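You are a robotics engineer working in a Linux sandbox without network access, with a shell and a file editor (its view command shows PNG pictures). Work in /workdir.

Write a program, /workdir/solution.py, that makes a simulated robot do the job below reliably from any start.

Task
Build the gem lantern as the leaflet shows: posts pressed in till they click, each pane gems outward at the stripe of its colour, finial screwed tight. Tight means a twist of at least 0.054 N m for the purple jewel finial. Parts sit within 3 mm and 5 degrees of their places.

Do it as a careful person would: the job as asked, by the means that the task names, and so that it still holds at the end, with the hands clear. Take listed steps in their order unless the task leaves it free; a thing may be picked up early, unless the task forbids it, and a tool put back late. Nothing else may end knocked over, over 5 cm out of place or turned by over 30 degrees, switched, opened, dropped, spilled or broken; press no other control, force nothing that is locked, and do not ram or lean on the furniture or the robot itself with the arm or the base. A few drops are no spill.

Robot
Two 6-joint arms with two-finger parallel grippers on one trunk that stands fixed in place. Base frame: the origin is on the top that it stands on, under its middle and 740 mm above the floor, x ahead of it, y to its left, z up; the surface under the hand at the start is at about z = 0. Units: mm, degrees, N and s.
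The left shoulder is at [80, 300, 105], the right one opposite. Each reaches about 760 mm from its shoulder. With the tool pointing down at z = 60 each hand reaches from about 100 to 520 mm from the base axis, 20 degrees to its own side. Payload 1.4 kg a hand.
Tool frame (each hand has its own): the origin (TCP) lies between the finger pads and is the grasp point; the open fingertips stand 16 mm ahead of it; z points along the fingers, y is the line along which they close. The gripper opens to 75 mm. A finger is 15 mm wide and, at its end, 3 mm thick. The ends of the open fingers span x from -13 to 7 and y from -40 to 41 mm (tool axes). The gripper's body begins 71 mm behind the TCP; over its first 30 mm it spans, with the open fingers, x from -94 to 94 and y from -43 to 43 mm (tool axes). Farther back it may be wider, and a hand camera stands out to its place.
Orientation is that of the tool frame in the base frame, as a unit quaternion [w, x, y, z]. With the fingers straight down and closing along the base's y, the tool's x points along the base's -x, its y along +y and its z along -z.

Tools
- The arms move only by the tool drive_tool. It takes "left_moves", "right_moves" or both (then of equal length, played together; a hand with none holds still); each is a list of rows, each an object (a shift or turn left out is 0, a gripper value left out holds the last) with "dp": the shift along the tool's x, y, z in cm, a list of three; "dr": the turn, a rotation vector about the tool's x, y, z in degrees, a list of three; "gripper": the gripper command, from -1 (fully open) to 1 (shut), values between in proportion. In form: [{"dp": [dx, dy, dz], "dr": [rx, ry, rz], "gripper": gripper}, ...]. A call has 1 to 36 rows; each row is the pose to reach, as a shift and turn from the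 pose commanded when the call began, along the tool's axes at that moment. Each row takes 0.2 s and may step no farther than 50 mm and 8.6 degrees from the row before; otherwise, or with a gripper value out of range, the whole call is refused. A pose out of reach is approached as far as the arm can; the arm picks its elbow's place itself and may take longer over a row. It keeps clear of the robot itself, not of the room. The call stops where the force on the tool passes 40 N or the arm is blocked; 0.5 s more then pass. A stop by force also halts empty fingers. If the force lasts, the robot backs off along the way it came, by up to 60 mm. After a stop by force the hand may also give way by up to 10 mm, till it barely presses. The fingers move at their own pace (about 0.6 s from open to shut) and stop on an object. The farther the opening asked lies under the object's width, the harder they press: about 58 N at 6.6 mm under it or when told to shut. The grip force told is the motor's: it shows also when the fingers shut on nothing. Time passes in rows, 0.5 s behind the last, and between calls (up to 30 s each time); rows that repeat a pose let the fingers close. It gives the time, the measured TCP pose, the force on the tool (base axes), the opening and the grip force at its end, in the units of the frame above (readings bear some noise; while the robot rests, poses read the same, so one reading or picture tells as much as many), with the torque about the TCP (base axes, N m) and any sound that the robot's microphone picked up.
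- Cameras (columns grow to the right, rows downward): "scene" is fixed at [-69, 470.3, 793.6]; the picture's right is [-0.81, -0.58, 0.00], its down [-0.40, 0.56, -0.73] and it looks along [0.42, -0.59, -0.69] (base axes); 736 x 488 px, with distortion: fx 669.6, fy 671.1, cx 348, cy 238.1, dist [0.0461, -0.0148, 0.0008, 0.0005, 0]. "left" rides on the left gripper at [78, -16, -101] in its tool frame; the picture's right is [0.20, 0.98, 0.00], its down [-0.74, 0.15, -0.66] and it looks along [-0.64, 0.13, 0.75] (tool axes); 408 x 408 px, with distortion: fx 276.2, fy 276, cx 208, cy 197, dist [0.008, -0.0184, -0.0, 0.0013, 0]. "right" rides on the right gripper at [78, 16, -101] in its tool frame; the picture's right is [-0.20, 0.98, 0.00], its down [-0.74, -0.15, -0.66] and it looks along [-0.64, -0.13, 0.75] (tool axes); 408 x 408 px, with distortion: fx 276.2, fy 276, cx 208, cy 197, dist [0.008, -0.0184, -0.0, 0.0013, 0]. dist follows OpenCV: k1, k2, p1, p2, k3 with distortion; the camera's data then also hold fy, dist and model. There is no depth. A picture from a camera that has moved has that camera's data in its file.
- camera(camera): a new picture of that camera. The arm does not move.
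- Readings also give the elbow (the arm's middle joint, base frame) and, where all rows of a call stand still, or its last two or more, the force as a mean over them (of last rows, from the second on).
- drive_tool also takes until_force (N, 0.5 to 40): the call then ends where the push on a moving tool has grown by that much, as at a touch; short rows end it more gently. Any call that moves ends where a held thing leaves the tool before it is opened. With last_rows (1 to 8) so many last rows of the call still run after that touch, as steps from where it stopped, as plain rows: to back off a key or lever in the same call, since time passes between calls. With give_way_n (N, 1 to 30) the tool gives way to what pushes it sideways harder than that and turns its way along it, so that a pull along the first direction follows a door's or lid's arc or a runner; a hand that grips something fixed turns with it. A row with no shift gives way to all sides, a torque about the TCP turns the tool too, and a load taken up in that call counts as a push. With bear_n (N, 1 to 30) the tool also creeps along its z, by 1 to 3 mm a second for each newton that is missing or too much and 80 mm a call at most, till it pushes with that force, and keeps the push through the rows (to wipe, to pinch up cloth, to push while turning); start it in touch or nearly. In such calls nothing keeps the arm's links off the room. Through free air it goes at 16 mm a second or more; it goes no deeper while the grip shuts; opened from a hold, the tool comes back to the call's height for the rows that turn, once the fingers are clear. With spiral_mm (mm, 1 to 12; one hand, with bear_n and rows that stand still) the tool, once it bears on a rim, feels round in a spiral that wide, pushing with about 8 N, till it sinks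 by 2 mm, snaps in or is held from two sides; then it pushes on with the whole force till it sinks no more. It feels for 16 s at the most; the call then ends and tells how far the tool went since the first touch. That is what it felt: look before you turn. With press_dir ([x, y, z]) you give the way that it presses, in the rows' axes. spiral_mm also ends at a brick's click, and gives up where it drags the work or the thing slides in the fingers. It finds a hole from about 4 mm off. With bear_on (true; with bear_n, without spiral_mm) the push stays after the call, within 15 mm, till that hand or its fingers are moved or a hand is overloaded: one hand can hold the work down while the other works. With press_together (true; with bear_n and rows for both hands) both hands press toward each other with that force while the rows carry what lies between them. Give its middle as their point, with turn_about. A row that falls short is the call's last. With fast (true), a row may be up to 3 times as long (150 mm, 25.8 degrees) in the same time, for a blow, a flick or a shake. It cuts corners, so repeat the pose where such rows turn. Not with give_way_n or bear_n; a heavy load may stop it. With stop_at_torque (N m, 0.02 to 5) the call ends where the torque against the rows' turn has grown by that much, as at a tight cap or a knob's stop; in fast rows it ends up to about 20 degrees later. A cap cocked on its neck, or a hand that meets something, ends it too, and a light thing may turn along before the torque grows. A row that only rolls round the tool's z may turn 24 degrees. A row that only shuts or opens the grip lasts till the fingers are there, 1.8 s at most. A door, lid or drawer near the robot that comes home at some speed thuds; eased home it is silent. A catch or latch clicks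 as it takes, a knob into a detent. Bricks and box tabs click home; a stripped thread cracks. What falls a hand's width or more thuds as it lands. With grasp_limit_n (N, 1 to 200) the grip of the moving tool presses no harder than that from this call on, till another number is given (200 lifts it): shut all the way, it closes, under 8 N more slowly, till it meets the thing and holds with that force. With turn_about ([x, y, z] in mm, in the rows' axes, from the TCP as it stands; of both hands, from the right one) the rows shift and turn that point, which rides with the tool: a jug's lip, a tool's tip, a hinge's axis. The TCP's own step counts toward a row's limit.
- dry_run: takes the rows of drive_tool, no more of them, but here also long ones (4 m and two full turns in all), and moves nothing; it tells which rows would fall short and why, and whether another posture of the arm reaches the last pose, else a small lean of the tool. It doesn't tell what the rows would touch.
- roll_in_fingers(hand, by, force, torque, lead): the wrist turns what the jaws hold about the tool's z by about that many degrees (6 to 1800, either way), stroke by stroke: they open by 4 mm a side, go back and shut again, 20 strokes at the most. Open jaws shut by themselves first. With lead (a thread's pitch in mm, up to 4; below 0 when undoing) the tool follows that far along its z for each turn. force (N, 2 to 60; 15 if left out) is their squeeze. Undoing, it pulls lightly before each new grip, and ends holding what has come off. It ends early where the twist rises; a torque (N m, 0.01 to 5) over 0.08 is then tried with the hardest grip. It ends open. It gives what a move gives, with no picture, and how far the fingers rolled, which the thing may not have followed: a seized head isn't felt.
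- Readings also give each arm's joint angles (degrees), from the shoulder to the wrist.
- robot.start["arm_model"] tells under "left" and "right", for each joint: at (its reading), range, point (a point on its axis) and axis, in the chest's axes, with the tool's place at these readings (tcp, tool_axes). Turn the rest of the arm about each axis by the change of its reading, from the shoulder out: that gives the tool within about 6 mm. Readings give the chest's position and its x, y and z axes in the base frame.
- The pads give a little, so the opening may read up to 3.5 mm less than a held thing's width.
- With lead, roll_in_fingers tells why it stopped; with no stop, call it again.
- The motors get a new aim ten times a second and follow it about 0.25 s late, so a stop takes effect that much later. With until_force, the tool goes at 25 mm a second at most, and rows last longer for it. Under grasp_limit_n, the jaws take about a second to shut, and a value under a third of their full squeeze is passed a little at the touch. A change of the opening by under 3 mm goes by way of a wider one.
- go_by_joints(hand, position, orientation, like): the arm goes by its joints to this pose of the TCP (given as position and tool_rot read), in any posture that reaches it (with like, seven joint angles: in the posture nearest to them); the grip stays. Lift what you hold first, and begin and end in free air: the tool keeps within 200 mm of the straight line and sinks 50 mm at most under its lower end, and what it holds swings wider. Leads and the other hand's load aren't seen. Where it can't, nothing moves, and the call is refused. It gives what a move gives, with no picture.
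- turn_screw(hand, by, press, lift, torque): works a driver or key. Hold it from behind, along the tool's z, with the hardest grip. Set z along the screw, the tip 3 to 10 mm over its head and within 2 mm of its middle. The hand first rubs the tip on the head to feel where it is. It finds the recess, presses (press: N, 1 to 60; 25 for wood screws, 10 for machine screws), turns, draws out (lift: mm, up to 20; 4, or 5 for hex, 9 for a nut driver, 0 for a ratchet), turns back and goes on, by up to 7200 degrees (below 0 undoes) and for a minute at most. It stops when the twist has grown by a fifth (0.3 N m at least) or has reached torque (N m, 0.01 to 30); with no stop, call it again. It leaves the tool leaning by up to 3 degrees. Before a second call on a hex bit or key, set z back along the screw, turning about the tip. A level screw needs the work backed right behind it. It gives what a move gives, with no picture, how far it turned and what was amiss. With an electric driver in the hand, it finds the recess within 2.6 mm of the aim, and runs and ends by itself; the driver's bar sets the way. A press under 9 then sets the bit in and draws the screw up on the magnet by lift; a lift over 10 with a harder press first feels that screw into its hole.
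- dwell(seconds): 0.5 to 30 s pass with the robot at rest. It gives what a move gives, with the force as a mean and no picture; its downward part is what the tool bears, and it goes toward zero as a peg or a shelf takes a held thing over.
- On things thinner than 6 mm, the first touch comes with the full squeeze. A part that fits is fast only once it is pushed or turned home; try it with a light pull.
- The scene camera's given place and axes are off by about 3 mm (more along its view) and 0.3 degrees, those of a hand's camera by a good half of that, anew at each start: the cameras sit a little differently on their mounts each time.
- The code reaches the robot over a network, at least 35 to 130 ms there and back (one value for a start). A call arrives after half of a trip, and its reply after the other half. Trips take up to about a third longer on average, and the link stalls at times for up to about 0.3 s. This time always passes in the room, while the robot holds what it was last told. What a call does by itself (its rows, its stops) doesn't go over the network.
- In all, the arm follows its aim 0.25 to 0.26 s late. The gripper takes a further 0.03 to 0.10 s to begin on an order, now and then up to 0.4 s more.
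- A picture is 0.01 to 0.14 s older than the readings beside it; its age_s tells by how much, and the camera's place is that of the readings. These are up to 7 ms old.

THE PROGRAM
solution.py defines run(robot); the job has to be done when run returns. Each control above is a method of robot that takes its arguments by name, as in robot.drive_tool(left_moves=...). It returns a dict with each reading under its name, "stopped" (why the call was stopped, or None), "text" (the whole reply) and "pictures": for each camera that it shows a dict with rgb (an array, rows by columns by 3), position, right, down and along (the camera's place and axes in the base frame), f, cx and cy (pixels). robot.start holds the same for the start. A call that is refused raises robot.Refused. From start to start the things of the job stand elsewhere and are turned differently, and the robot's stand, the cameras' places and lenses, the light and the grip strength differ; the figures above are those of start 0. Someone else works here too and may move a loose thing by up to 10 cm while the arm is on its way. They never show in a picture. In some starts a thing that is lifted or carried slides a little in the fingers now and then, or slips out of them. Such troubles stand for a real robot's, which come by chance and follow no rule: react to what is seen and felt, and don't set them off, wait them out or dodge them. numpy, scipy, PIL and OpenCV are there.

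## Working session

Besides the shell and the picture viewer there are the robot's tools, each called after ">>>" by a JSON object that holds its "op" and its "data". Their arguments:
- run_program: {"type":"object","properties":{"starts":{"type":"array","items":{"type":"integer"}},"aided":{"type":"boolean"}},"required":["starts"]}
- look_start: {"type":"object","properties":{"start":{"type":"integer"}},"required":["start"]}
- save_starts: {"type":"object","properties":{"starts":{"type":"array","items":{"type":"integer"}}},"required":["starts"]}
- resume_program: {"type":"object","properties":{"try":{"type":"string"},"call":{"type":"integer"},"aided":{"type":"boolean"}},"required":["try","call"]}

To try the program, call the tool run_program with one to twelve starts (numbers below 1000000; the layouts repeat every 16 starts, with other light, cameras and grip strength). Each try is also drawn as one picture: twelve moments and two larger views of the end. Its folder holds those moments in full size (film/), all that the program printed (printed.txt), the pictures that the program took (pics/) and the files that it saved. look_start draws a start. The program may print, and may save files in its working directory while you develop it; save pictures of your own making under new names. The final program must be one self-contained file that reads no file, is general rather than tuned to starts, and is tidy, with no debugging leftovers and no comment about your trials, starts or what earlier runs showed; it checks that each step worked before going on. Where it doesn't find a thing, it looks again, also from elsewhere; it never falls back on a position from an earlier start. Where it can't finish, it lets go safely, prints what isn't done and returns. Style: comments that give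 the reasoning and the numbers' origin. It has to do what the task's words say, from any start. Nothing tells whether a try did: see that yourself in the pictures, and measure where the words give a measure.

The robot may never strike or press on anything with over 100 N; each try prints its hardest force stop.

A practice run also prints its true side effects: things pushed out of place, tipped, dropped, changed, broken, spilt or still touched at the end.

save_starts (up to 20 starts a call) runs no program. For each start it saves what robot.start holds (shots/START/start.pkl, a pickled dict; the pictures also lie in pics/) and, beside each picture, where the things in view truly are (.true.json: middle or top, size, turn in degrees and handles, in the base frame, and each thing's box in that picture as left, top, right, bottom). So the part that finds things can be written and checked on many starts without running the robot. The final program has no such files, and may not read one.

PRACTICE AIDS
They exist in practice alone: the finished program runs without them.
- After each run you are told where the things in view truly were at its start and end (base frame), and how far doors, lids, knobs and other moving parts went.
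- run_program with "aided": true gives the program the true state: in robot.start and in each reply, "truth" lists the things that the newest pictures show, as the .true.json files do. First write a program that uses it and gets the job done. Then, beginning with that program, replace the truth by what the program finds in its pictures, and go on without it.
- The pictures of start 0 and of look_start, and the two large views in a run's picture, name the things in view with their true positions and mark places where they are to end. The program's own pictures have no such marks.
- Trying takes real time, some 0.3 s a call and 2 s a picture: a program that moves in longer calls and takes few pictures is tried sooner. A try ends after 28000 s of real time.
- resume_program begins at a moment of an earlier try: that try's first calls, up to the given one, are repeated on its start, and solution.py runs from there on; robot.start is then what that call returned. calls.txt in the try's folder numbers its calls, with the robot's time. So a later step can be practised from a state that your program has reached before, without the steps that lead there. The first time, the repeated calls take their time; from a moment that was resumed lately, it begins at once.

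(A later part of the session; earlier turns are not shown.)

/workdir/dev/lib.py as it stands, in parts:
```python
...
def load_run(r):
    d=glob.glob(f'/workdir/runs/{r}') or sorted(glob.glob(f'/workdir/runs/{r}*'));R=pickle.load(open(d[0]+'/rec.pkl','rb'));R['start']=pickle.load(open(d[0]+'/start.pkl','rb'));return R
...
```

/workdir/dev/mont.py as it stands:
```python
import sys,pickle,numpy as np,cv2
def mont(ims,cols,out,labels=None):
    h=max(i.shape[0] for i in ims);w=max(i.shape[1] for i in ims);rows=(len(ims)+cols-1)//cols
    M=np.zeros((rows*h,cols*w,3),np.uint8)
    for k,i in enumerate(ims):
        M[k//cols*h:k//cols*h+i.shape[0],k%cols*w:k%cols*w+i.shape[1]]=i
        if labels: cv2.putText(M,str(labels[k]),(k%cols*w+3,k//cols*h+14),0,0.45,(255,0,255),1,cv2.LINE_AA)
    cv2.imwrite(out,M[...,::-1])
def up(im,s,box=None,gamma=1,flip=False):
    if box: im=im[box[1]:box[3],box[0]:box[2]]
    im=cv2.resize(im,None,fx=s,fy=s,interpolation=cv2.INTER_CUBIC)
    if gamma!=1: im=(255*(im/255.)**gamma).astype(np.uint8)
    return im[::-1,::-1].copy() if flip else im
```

View /workdir/tmp/a.png

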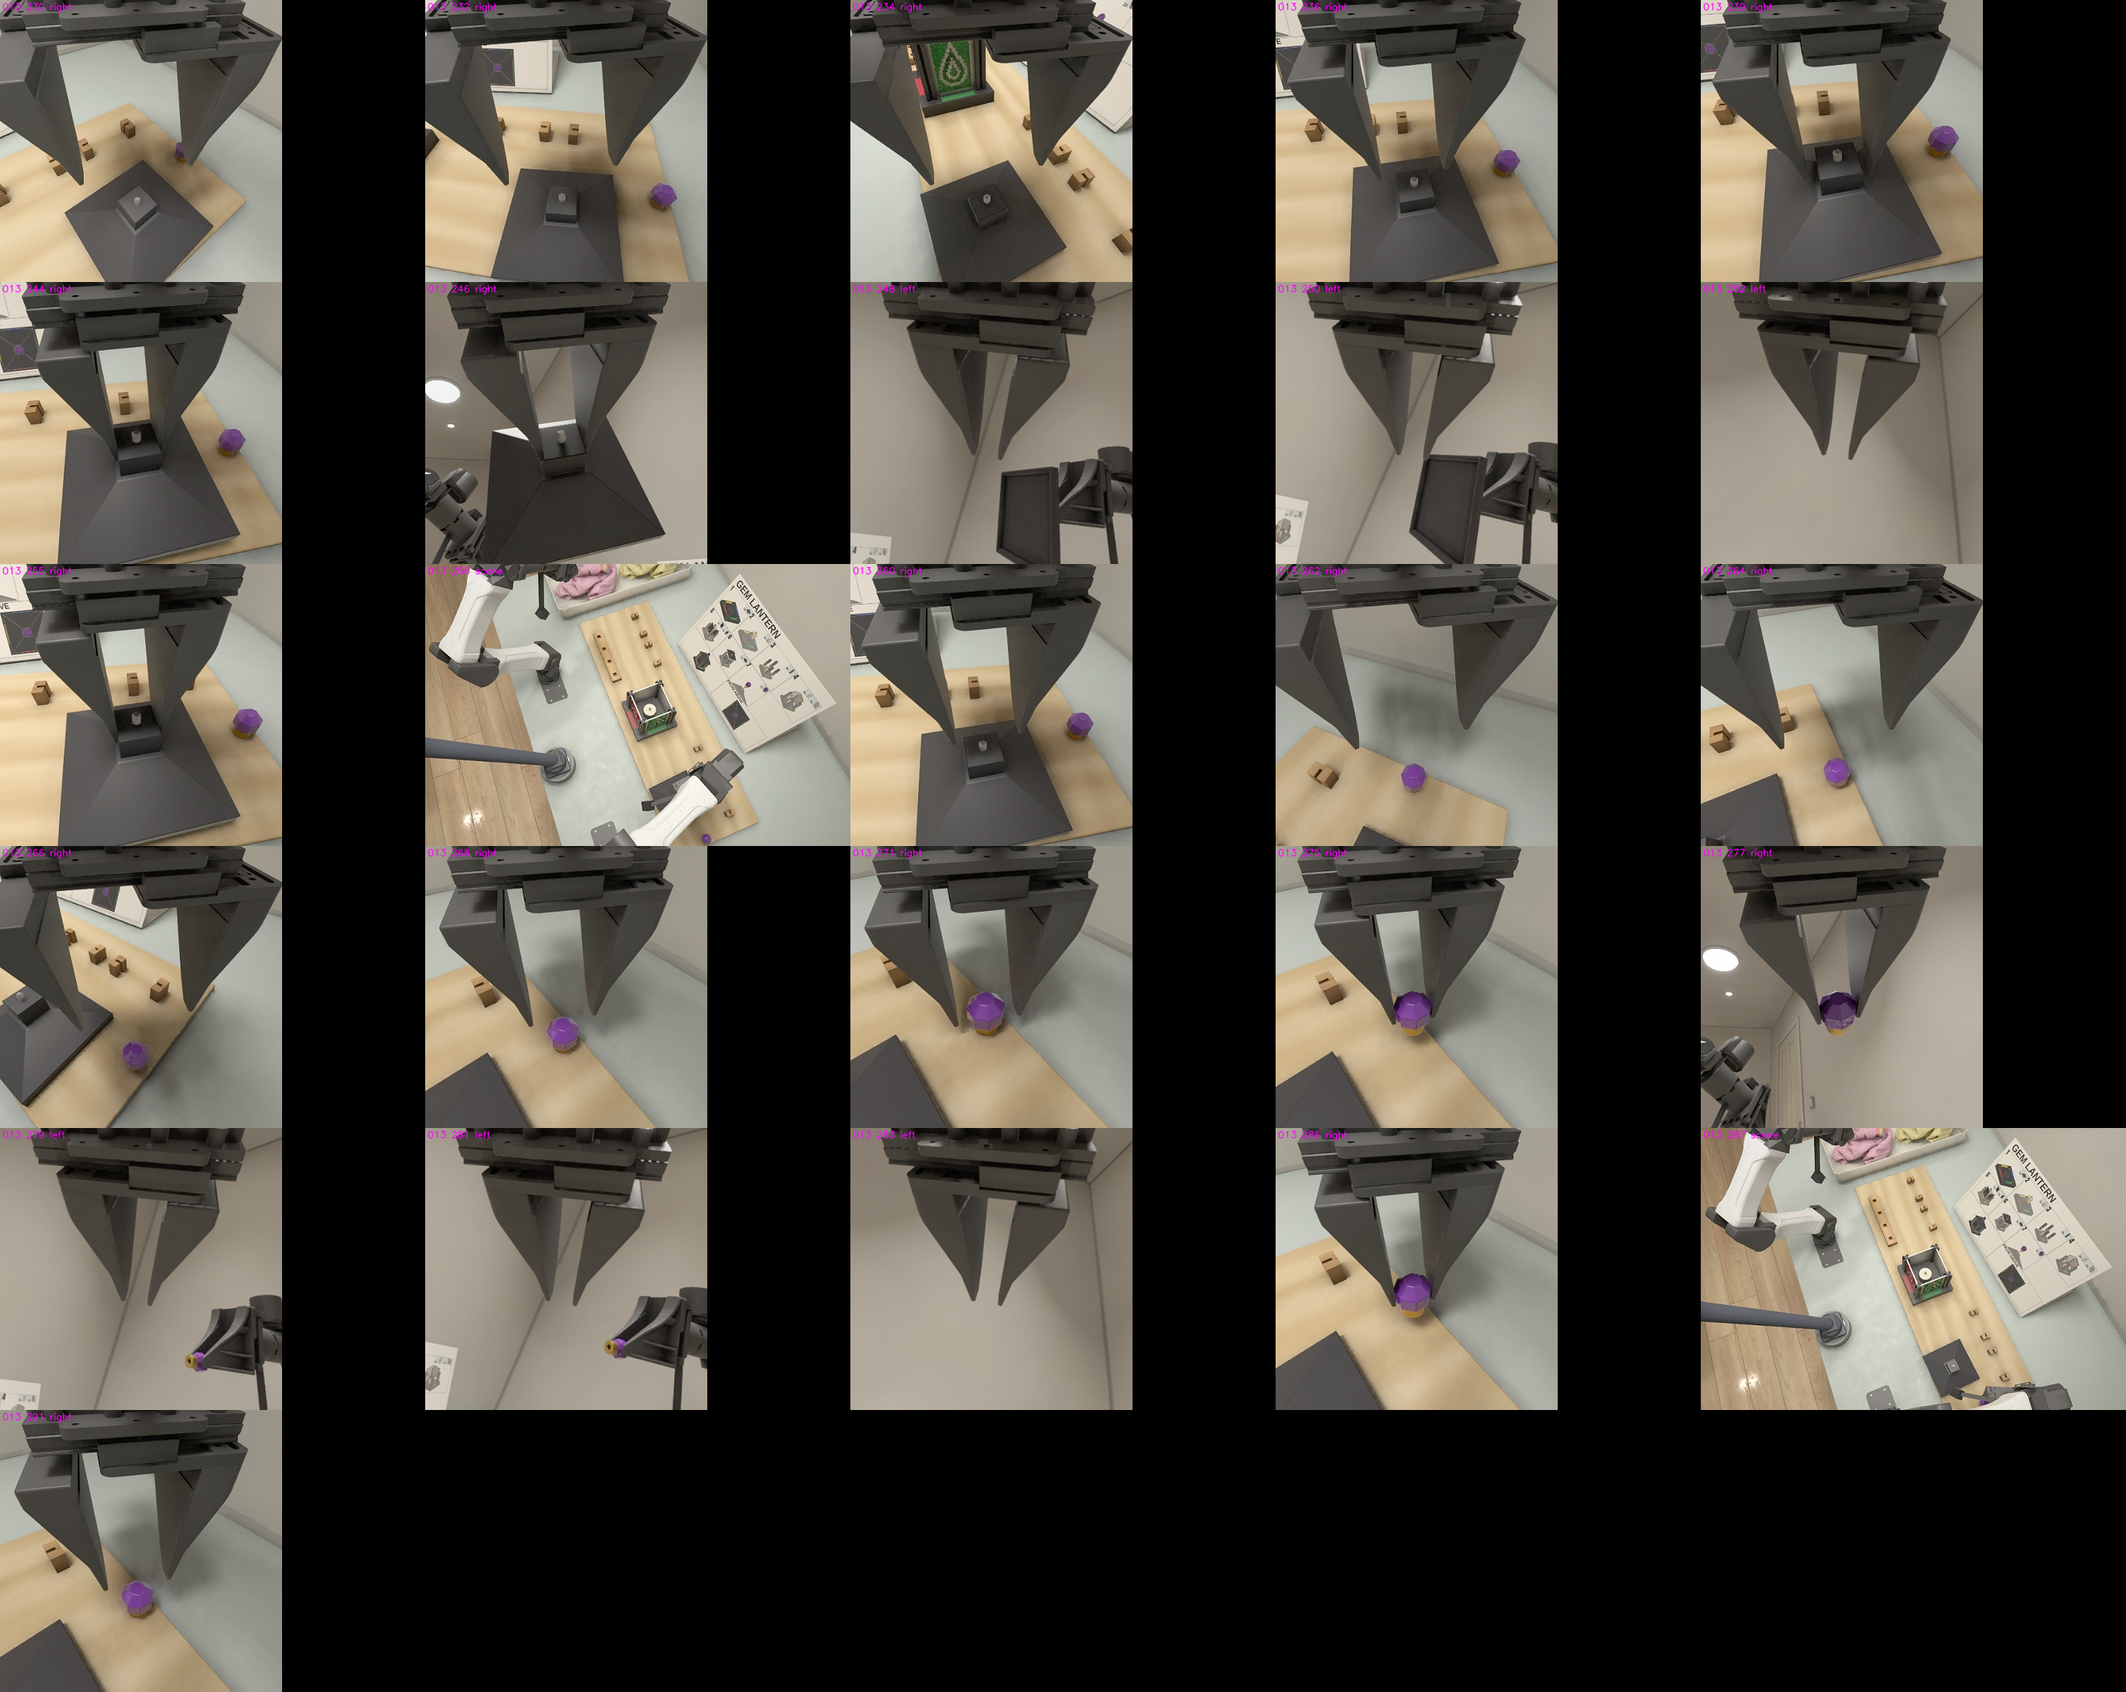

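```bash
cd /workdir/dev; cat > t8.py <<'E'
from lib import *
R=load_run('013');P={d['n']:np.asarray(d['data']['rgb']) for d in R['pics']}
def cr(n,x,y,r,g=.55): return up(P[n][::-1,::-1],220/r,[x-r,y-r,x+r,y+r],g)
mont([cr(250,260,328,80,.45),cr(281,275,318,25),cr(244,198,240,55),cr(271,200,245,40,.8),cr(277,200,240,40),cr(255,358,232,30,.8),cr(266,80,270,80),cr(266,195,305,30,.8)],4,'../tmp/a.png')
E
python t8.py
```

```text
(no output)
```

View /workdir/tmp/a.png

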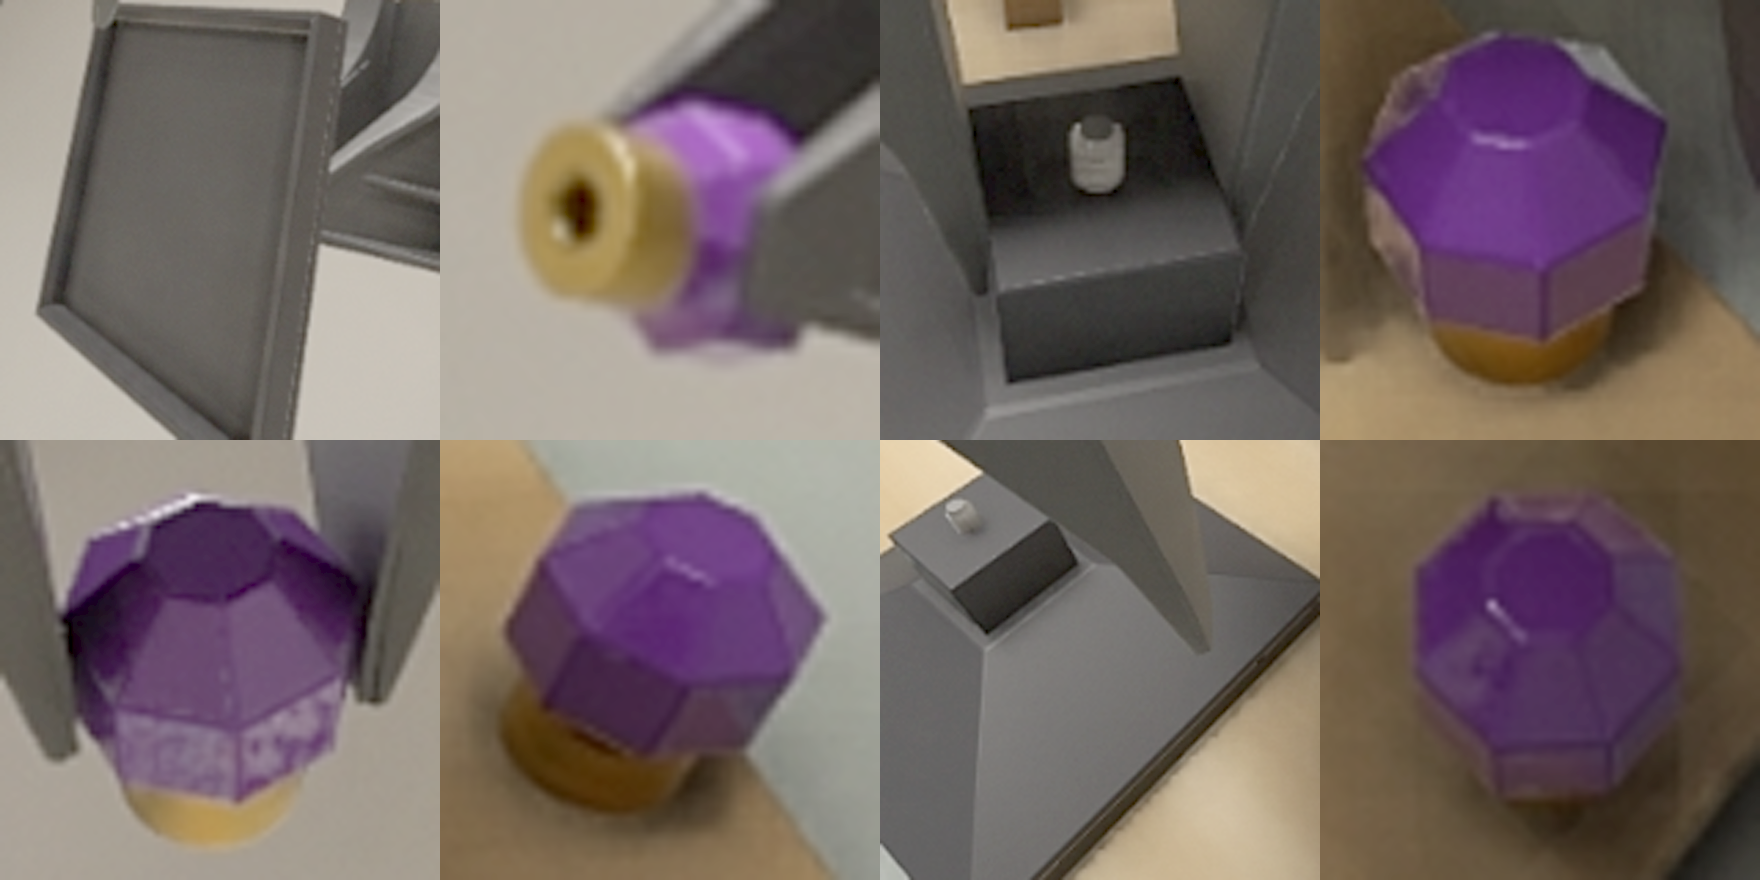

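```bash
cd /workdir; ls; wc -l src/*.py dev/*.py; cat solution.py; cat src/00_head.py src/10_geom.py src/20_shapes.py
```

```text
dev
pics
runs
shots
solution.py
src
start0
tmp
   13 src/00_head.py
  136 src/10_geom.py
  157 src/20_shapes.py
  181 src/30_vision.py
  237 src/40_world.py
   93 src/50_room.py
  177 src/60_arm.py
   36 src/70_find.py
   85 src/75_scout.py
  113 src/80_plan.py
  162 src/85_handle.py
   43 dev/ex.py
   79 dev/harness.py
   50 dev/k.py
  107 dev/lib.py
   13 dev/mont.py
   26 dev/show.py
    9 dev/t1.py
   15 dev/t2.py
   25 dev/t3.py
    6 dev/t4.py
   14 dev/t5.py
   17 dev/t6.py
    6 dev/t7.py
    4 dev/t8.py
   17 dev/v.py
 1821 total
import sys; sys.path.insert(0,'/workdir/dev')
from harness import *
from sol import *
def body(rec,B):
    w=B.world;R=B.arms['right'];L=B.arms['left']
    for part in (w.roof,w.finial):
        for d,sw in ((90,-50),(80,0),(80,60)):
            B.scout.view(R,part,d,sw);w.look('right',part)
        spot=Spot(None,w.pose(part),30);m=plan(w,part,spot,[])[0];T=Transfer(w,R,part,m);T.pick()
        w.look('right',part)
        R.travel(np.array([62.,-40,95,40,90,0]));w.snap('right')
        for j in ([60.,-38,80,62,90,0],[45.,-30,75,65,70,0],[45.,-30,85,45,110,0]):
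            try: L.travel(np.array(j));w.snap('left')
            except Stuck as e: print('!',e)
        L.park();T.hover(lifted(T.goal(),20));T.lower(0);T.release()
def run(robot): resumed(robot,'012*/ck_panes.pkl',body)
"""Builds the gem lantern."""
import collections
import functools
import heapq
import itertools

import cv2
import numpy as np
from scipy import ndimage
from scipy.spatial import ConvexHull
from scipy.spatial.transform import Rotation


# ---------------------------------------------------------------- frames and arm kinematics
# A pose is a 4x4 matrix; lengths are in mm, angles in degrees.

UP = np.array([0.0, 0.0, 1.0])
HANDS = ("right", "left")
SIDE = {"left": 1, "right": -1}
OTHER = {"left": "right", "right": "left"}


def norm(v):
    return np.linalg.norm(v, axis=-1)


def unit(v):
    v = np.asarray(v, float)
    return v / np.maximum(norm(v), 1e-9)[..., None]


def shift(*xyz):
    pose = np.eye(4)
    pose[:3, 3] = np.hstack(xyz)
    return pose


def turn(*vector):
    """The pose that turns about a rotation vector."""
    pose = np.eye(4)
    pose[:3, :3] = cv2.Rodrigues(np.radians(np.hstack(vector).astype(float)))[0]
    return pose


def about(axis, angle):
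    """Turns about the x, y or z axis (0, 1, 2); an array of angles gives a stack of poses."""
    angle = np.radians(angle)
    pose = np.zeros(np.shape(angle) + (4, 4)) + np.eye(4)
    i, j = (axis + 1) % 3, (axis + 2) % 3
    pose[..., i, i] = pose[..., j, j] = np.cos(angle)
    pose[..., j, i] = np.sin(angle)
    pose[..., i, j] = -np.sin(angle)
    return pose


def yawed(angle):
    return about(2, angle)


def nudge(six):
    """A shift and a rotation vector as a pose."""
    return shift(six[:3]) @ turn(six[3:])


def rotvec(pose):
    return Rotation.from_matrix(pose[..., :3, :3]).as_rotvec(degrees=True)


def inv(pose):
    return np.linalg.inv(pose)


def at(pose):
    return pose[..., :3, 3]


def carry(pose, points):
    """Points (rows) of a pose's frame in its parent's frame; also for a stack of poses."""
    turned = np.asarray(points, float) @ np.swapaxes(pose[..., :3, :3], -1, -2)
    return turned + (at(pose) if pose.ndim == 2 else at(pose)[..., None, :])


def tilt_of(pose):
    return np.degrees(np.arccos(np.clip(pose[..., 2, 2], -1, 1)))


def yaw_of(pose):
    return np.degrees(np.arctan2(pose[1, 0] - pose[0, 1], pose[0, 0] + pose[1, 1]))


def wrap(angle, period=360.0):
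    return (angle + period / 2) % period - period / 2


def pivot(point, rotation):
    return shift(point) @ rotation @ shift(-np.asarray(point))


# Link lengths, as they follow from the points and axes in robot.start["arm_model"].
ARM_FOOT = np.array([60.0, 300.0, 105.0])
SHOULDER_OUT, UPPER_ARM, FOREARM, FOREARM_BEND, WRIST_LINK = 20.0, 264.0, 252.24, 13.76, 74.0
WRIST_TO_TCP = np.array([44.0, 0.0, 166.5])
JOINT_RANGE = np.array([[-148, 173], [-88, 118], [2, 175], [-88, 88], [2, 178], [-118, 118]], float)


def link_frames(hand, joints):
    """Frames at the foot, shoulder, elbow, the wrist's three joints and the TCP."""
    q = np.moveaxis(np.asarray(joints, float), -1, 0)
    mirror = -SIDE[hand]
    steps = [shift(ARM_FOOT * [1, SIDE[hand], 1]) @ about(2, mirror * q[0]),
             shift(SHOULDER_OUT, 0, 0) @ about(1, q[1]),
             shift(0, 0, UPPER_ARM) @ about(1, q[2] - FOREARM_BEND),
             shift(0, 0, FOREARM) @ about(1, q[3] + FOREARM_BEND),
             shift(0, 0, WRIST_LINK) @ about(0, mirror * (q[4] - 90)),
             about(2, mirror * q[5]),
             shift(WRIST_TO_TCP)]
    return list(itertools.accumulate(steps, np.matmul))


def forward(hand, joints):
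    return link_frames(hand, joints)[-1]


def inverse(hand, tool):
    """Joint angles (elbow up) for a tool pose or a stack of them; NaN beyond the arm's length."""
    mirror = -SIDE[hand]
    wrist = at(tool) - tool[..., :3, :3] @ WRIST_TO_TCP - ARM_FOOT * [1, SIDE[hand], 1]
    heading = np.degrees(np.arctan2(wrist[..., 1], wrist[..., 0]))
    local = yawed(-heading) @ tool
    swing = np.degrees(np.arcsin(np.clip(-local[..., 1, 2], -1, 1)))
    roll = np.degrees(np.arctan2(local[..., 1, 0], local[..., 1, 1]))
    pitch = np.arctan2(local[..., 0, 2], local[..., 2, 2]) % (2 * np.pi)
    out = norm(wrist[..., :2]) - SHOULDER_OUT - WRIST_LINK * np.sin(pitch)
    rise = wrist[..., 2] - WRIST_LINK * np.cos(pitch)
    with np.errstate(invalid="ignore"):
        bend = np.arccos((out**2 + rise**2 - UPPER_ARM**2 - FOREARM**2) / (2 * UPPER_ARM * FOREARM))
    shoulder = np.degrees(np.arctan2(out, rise)
                          - np.arctan2(FOREARM * np.sin(bend), UPPER_ARM + FOREARM * np.cos(bend)))
    elbow = np.degrees(bend) + FOREARM_BEND
    return np.stack([mirror * heading, shoulder, elbow, np.degrees(pitch) - shoulder - elbow,
                     90 + mirror * swing, mirror * roll], -1)


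def joint_room(joints):
    """Degrees left to the nearest joint end; negative where the pose can't be reached."""
    room = np.minimum(joints - JOINT_RANGE[:, 0], JOINT_RANGE[:, 1] - joints).min(-1)
    return np.nan_to_num(room, nan=-99.0)


# ---------------------------------------------------------------- shapes of the kit and the robot
# Sizes were measured in close pictures, with the plinth's 132 mm top as the ruler.

# Rough colours in full light. Only the direction of a change between two of them is used.
COLOUR = {"black": (52, 50, 48), "hole": (20, 19, 18), "wood": (215, 180, 128),
          "brown": (135, 95, 55), "white": (200, 188, 162), "steel": (120, 116, 106),
          "red": (194, 72, 76), "green": (60, 131, 65), "blue": (50, 82, 160),
          "yellow": (225, 186, 58), "purple": (96, 45, 123), "brass": (140, 98, 42),
          "room": (170, 168, 152), "robot": (40, 40, 40),
          "red gems": (110, 28, 24), "green gems": (50, 88, 36), "blue gems": (48, 60, 105),
          "yellow gems": (140, 104, 22)}
PAINTS = list(COLOUR)


def log_colour(rgb):
    """Log brightness and two log colour ratios: shade changes only the first of them."""
    mix = np.array([[0.33, 0.34, 0.33], [1.0, -1.0, 0.0], [0.5, 0.5, -1.0]], np.float32)
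    return np.log(np.asarray(rgb, np.float32) + 14) @ mix.T


PAINT_TONE = log_colour([COLOUR[paint] for paint in PAINTS])


class Solid:
    """A convex piece of one colour: its face planes and its edges."""

    def __init__(self, corners, paint):
        self.corners = np.asarray(corners, float)
        self.paint = PAINTS.index(paint)
        self.middle = (self.corners.min(0) + self.corners.max(0)) / 2
        self.radius = norm(self.corners - self.middle).max()
        hull = ConvexHull(self.corners)
        self.planes = np.unique(hull.equations.round(5) + 0.0, axis=0)
        self.edges = []
        for face, neighbours in enumerate(hull.neighbors):
            for corner, other in enumerate(neighbours):
                normals = hull.equations[[face, other], :3]
                if face < other and normals[0] @ normals[1] < 0.9999:
                    ends = self.corners[np.delete(hull.simplices[face], corner)]
                    self.edges.append((*ends, *normals))


def block(x, y, z, paint, pose=np.eye(4)):
    return Solid(carry(pose, list(itertools.product(x, y, z))), paint)


def lathe(sides, profile, paint):
    """A regular polygon swept along z through (half width across the flats, height) pairs."""
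    angles = (np.arange(sides) + 0.5) * 2 * np.pi / sides
    ring = np.c_[np.cos(angles), np.sin(angles)] / np.cos(np.pi / sides)
    return Solid([(*(r * corner), z) for r, z in profile for corner in ring], paint)


class Shape:
    """Solids in one frame, with points along their edges to match against pictures."""

    def __init__(self, solids):
        self.solids = solids
        self.corners = np.vstack([solid.corners for solid in solids])
        self.middle = (self.corners.min(0) + self.corners.max(0)) / 2
        rows = []
        for number, solid in enumerate(solids):
            for start, end, first, second in solid.edges:
                length = norm(end - start)
                count = int(np.clip(length / 2.5, 1, 40))
                line = len(rows)
                rows += [(*(start + (end - start) * (i + 0.5) / count), *unit(end - start), *first,
                          *second, length / count, number, line, i) for i in range(count)]
        rows = np.array(rows)
        self.point, self.along, self.first, self.second = np.split(rows[:, :12], 4, axis=1)
        self.spacing = rows[:, 12]
        self.solid, self.line, self.rank = rows[:, 13:].T.astype(int)


QUARTERS = [yawed(90 * k) for k in range(4)]
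BOARD_TOP, PLINTH_TOP, RACK_TOP, HOLDER_TOP = 9.0, 33.0, 26.0, 31.0
BOARD_X, BOARD_Y = (-95.0, 165.0), (-400.0, 400.0)
SOCKET, POST_HEIGHT, TENON, PANE_HEIGHT, RECESS_DEPTH = 45.0, 100.0, 12.0, 98.0, 8.0
# The board's frame has its origin on the table under the plinth's middle; x points to the blue
# stripe and y to the yellow one.
STRIPE_YAW = {"blue": 0, "yellow": 90, "red": 180, "green": -90}
RACK_X, RACK_Y = -50.0, (165.0, 215.0, 265.0, 315.0)
HOLDER_X, HOLDER_Y = 95.3, (310.0, 190.0, -190.0, -310.0)


def board_shape():
    """The board with the posts' rack and the two slotted blocks of each pane's holder."""
    solids = [block(BOARD_X, BOARD_Y, (0, BOARD_TOP), "wood"),
              block((RACK_X - 16, RACK_X + 16), (145.5, 334.5), (BOARD_TOP, RACK_TOP), "brown")]
    for y, side in itertools.product(HOLDER_Y, (-1, 1)):
        solids.append(block((HOLDER_X - 11.7, HOLDER_X + 11.7), (y + 30.5 * side, y + 44.5 * side),
                            (BOARD_TOP, HOLDER_TOP), "brown"))
    return Shape(solids)


def plinth_shape():
    """Origin at the middle of the top. Stripes and sockets are drawn as thin layers."""
    solids = [block((-66, 66), (-66, 66), (BOARD_TOP - PLINTH_TOP, 0), "black")]
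    for colour, yaw in STRIPE_YAW.items():
        solids.append(block((50.2, 63.7), (-30.1, 30.1), (-1, 0.1), colour, yawed(yaw)))
        solids.append(block((39.5, 50.5), (39.5, 50.5), (-1, 0.1), "hole", yawed(yaw)))
    return Shape(solids)


def post_shape():
    """Origin at the shoulder. Four ribs form the grooves, which open into funnels at the top."""
    rib = [(x, y, z) for *span, z in ((2.2, 9, 0), (2.2, 9, 95.2), (4.1, 7.85, POST_HEIGHT))
           for x in span for y in span]
    return Shape([Solid(carry(quarter, rib), "black") for quarter in QUARTERS]
                 + [lathe(4, [(4.6, 0), (4.6, POST_HEIGHT)], "black"),
                    lathe(4, [(4.9, -TENON), (4.9, 0)], "black")])


def pane_shape(colour):
    """Origin at the middle of the lower edge; the gems face +x."""
    return Shape([block((-1.2, 1.2), (-39.5, 39.5), (0, PANE_HEIGHT), "white"),
                  block((1.1, 2.0), (-29.2, 29.2), (3, 95), colour + " gems")])


BOARD = board_shape()
PLINTH = plinth_shape()
POST = post_shape()
CANDLE = Shape([lathe(24, [(19, 0), (19, 36)], "white"),
                lathe(12, [(2, 37), (4, 42), (4, 46), (0.8, 57)], "brass")])
ROOF = Shape([lathe(4, [(60, 0), (60, 6), (15, 36)], "black"),
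              lathe(4, [(13, 36), (13, 54)], "black"), lathe(12, [(3, 54), (3, 62)], "steel")])
FINIAL = Shape([lathe(8, [(9, 10), (12, 21), (5, 32)], "purple"),
                lathe(16, [(8.5, 0), (8.5, 10)], "brass")])
# An A3 card that leans back by 27 degrees; origin at the middle of its lower edge.
LEAFLET = Shape([block((0, 3), (-210, 210), (0, 297), "white", about(1, 27.0))])


def finger_corners(side):
    """A finger with its pad at y = 0: a wedge that widens and thickens toward the hand."""
    sections = ((16, -7, 3), (-14, -32, 7), (-52, -66, 23), (-71, -94, 23))
    return np.array([(x, side * y, z) for z, back, thick in sections
                     for x in (back, 7) for y in (0, thick)], float)


def padded(corners, margin):
    return Solid([corner + margin * step for corner in np.asarray(corners, float)
                  for step in np.vstack([np.eye(3), -np.eye(3)])], "robot")


def box_corners(x, y, z):
    return np.array(list(itertools.product(x, y, z)), float)


# What the robot hides in a picture, with a margin for how well its place is known.
FINGER_MASK = {side: Shape([padded(finger_corners(side)[:12], 3)]) for side in (-1, 1)}
PALM_MASK = Shape([padded(box_corners((-94, 7), (-62, 62), (-100, -55)), 4)])
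WRIST_MASK = Shape([padded(box_corners((-80, -10), (-35, 35), (-200, -100)), 10),
                    padded(box_corners((-15, 105), (-30, 30), (-130, -92)), 10)])
LINK_MASKS = [Shape([padded(box_corners((-50, 50), (-45, 45), z), 15)])
              for z in ((-105, 30), (-20, UPPER_ARM + 20), (-30, FOREARM + 20), (-30, 100))]
```

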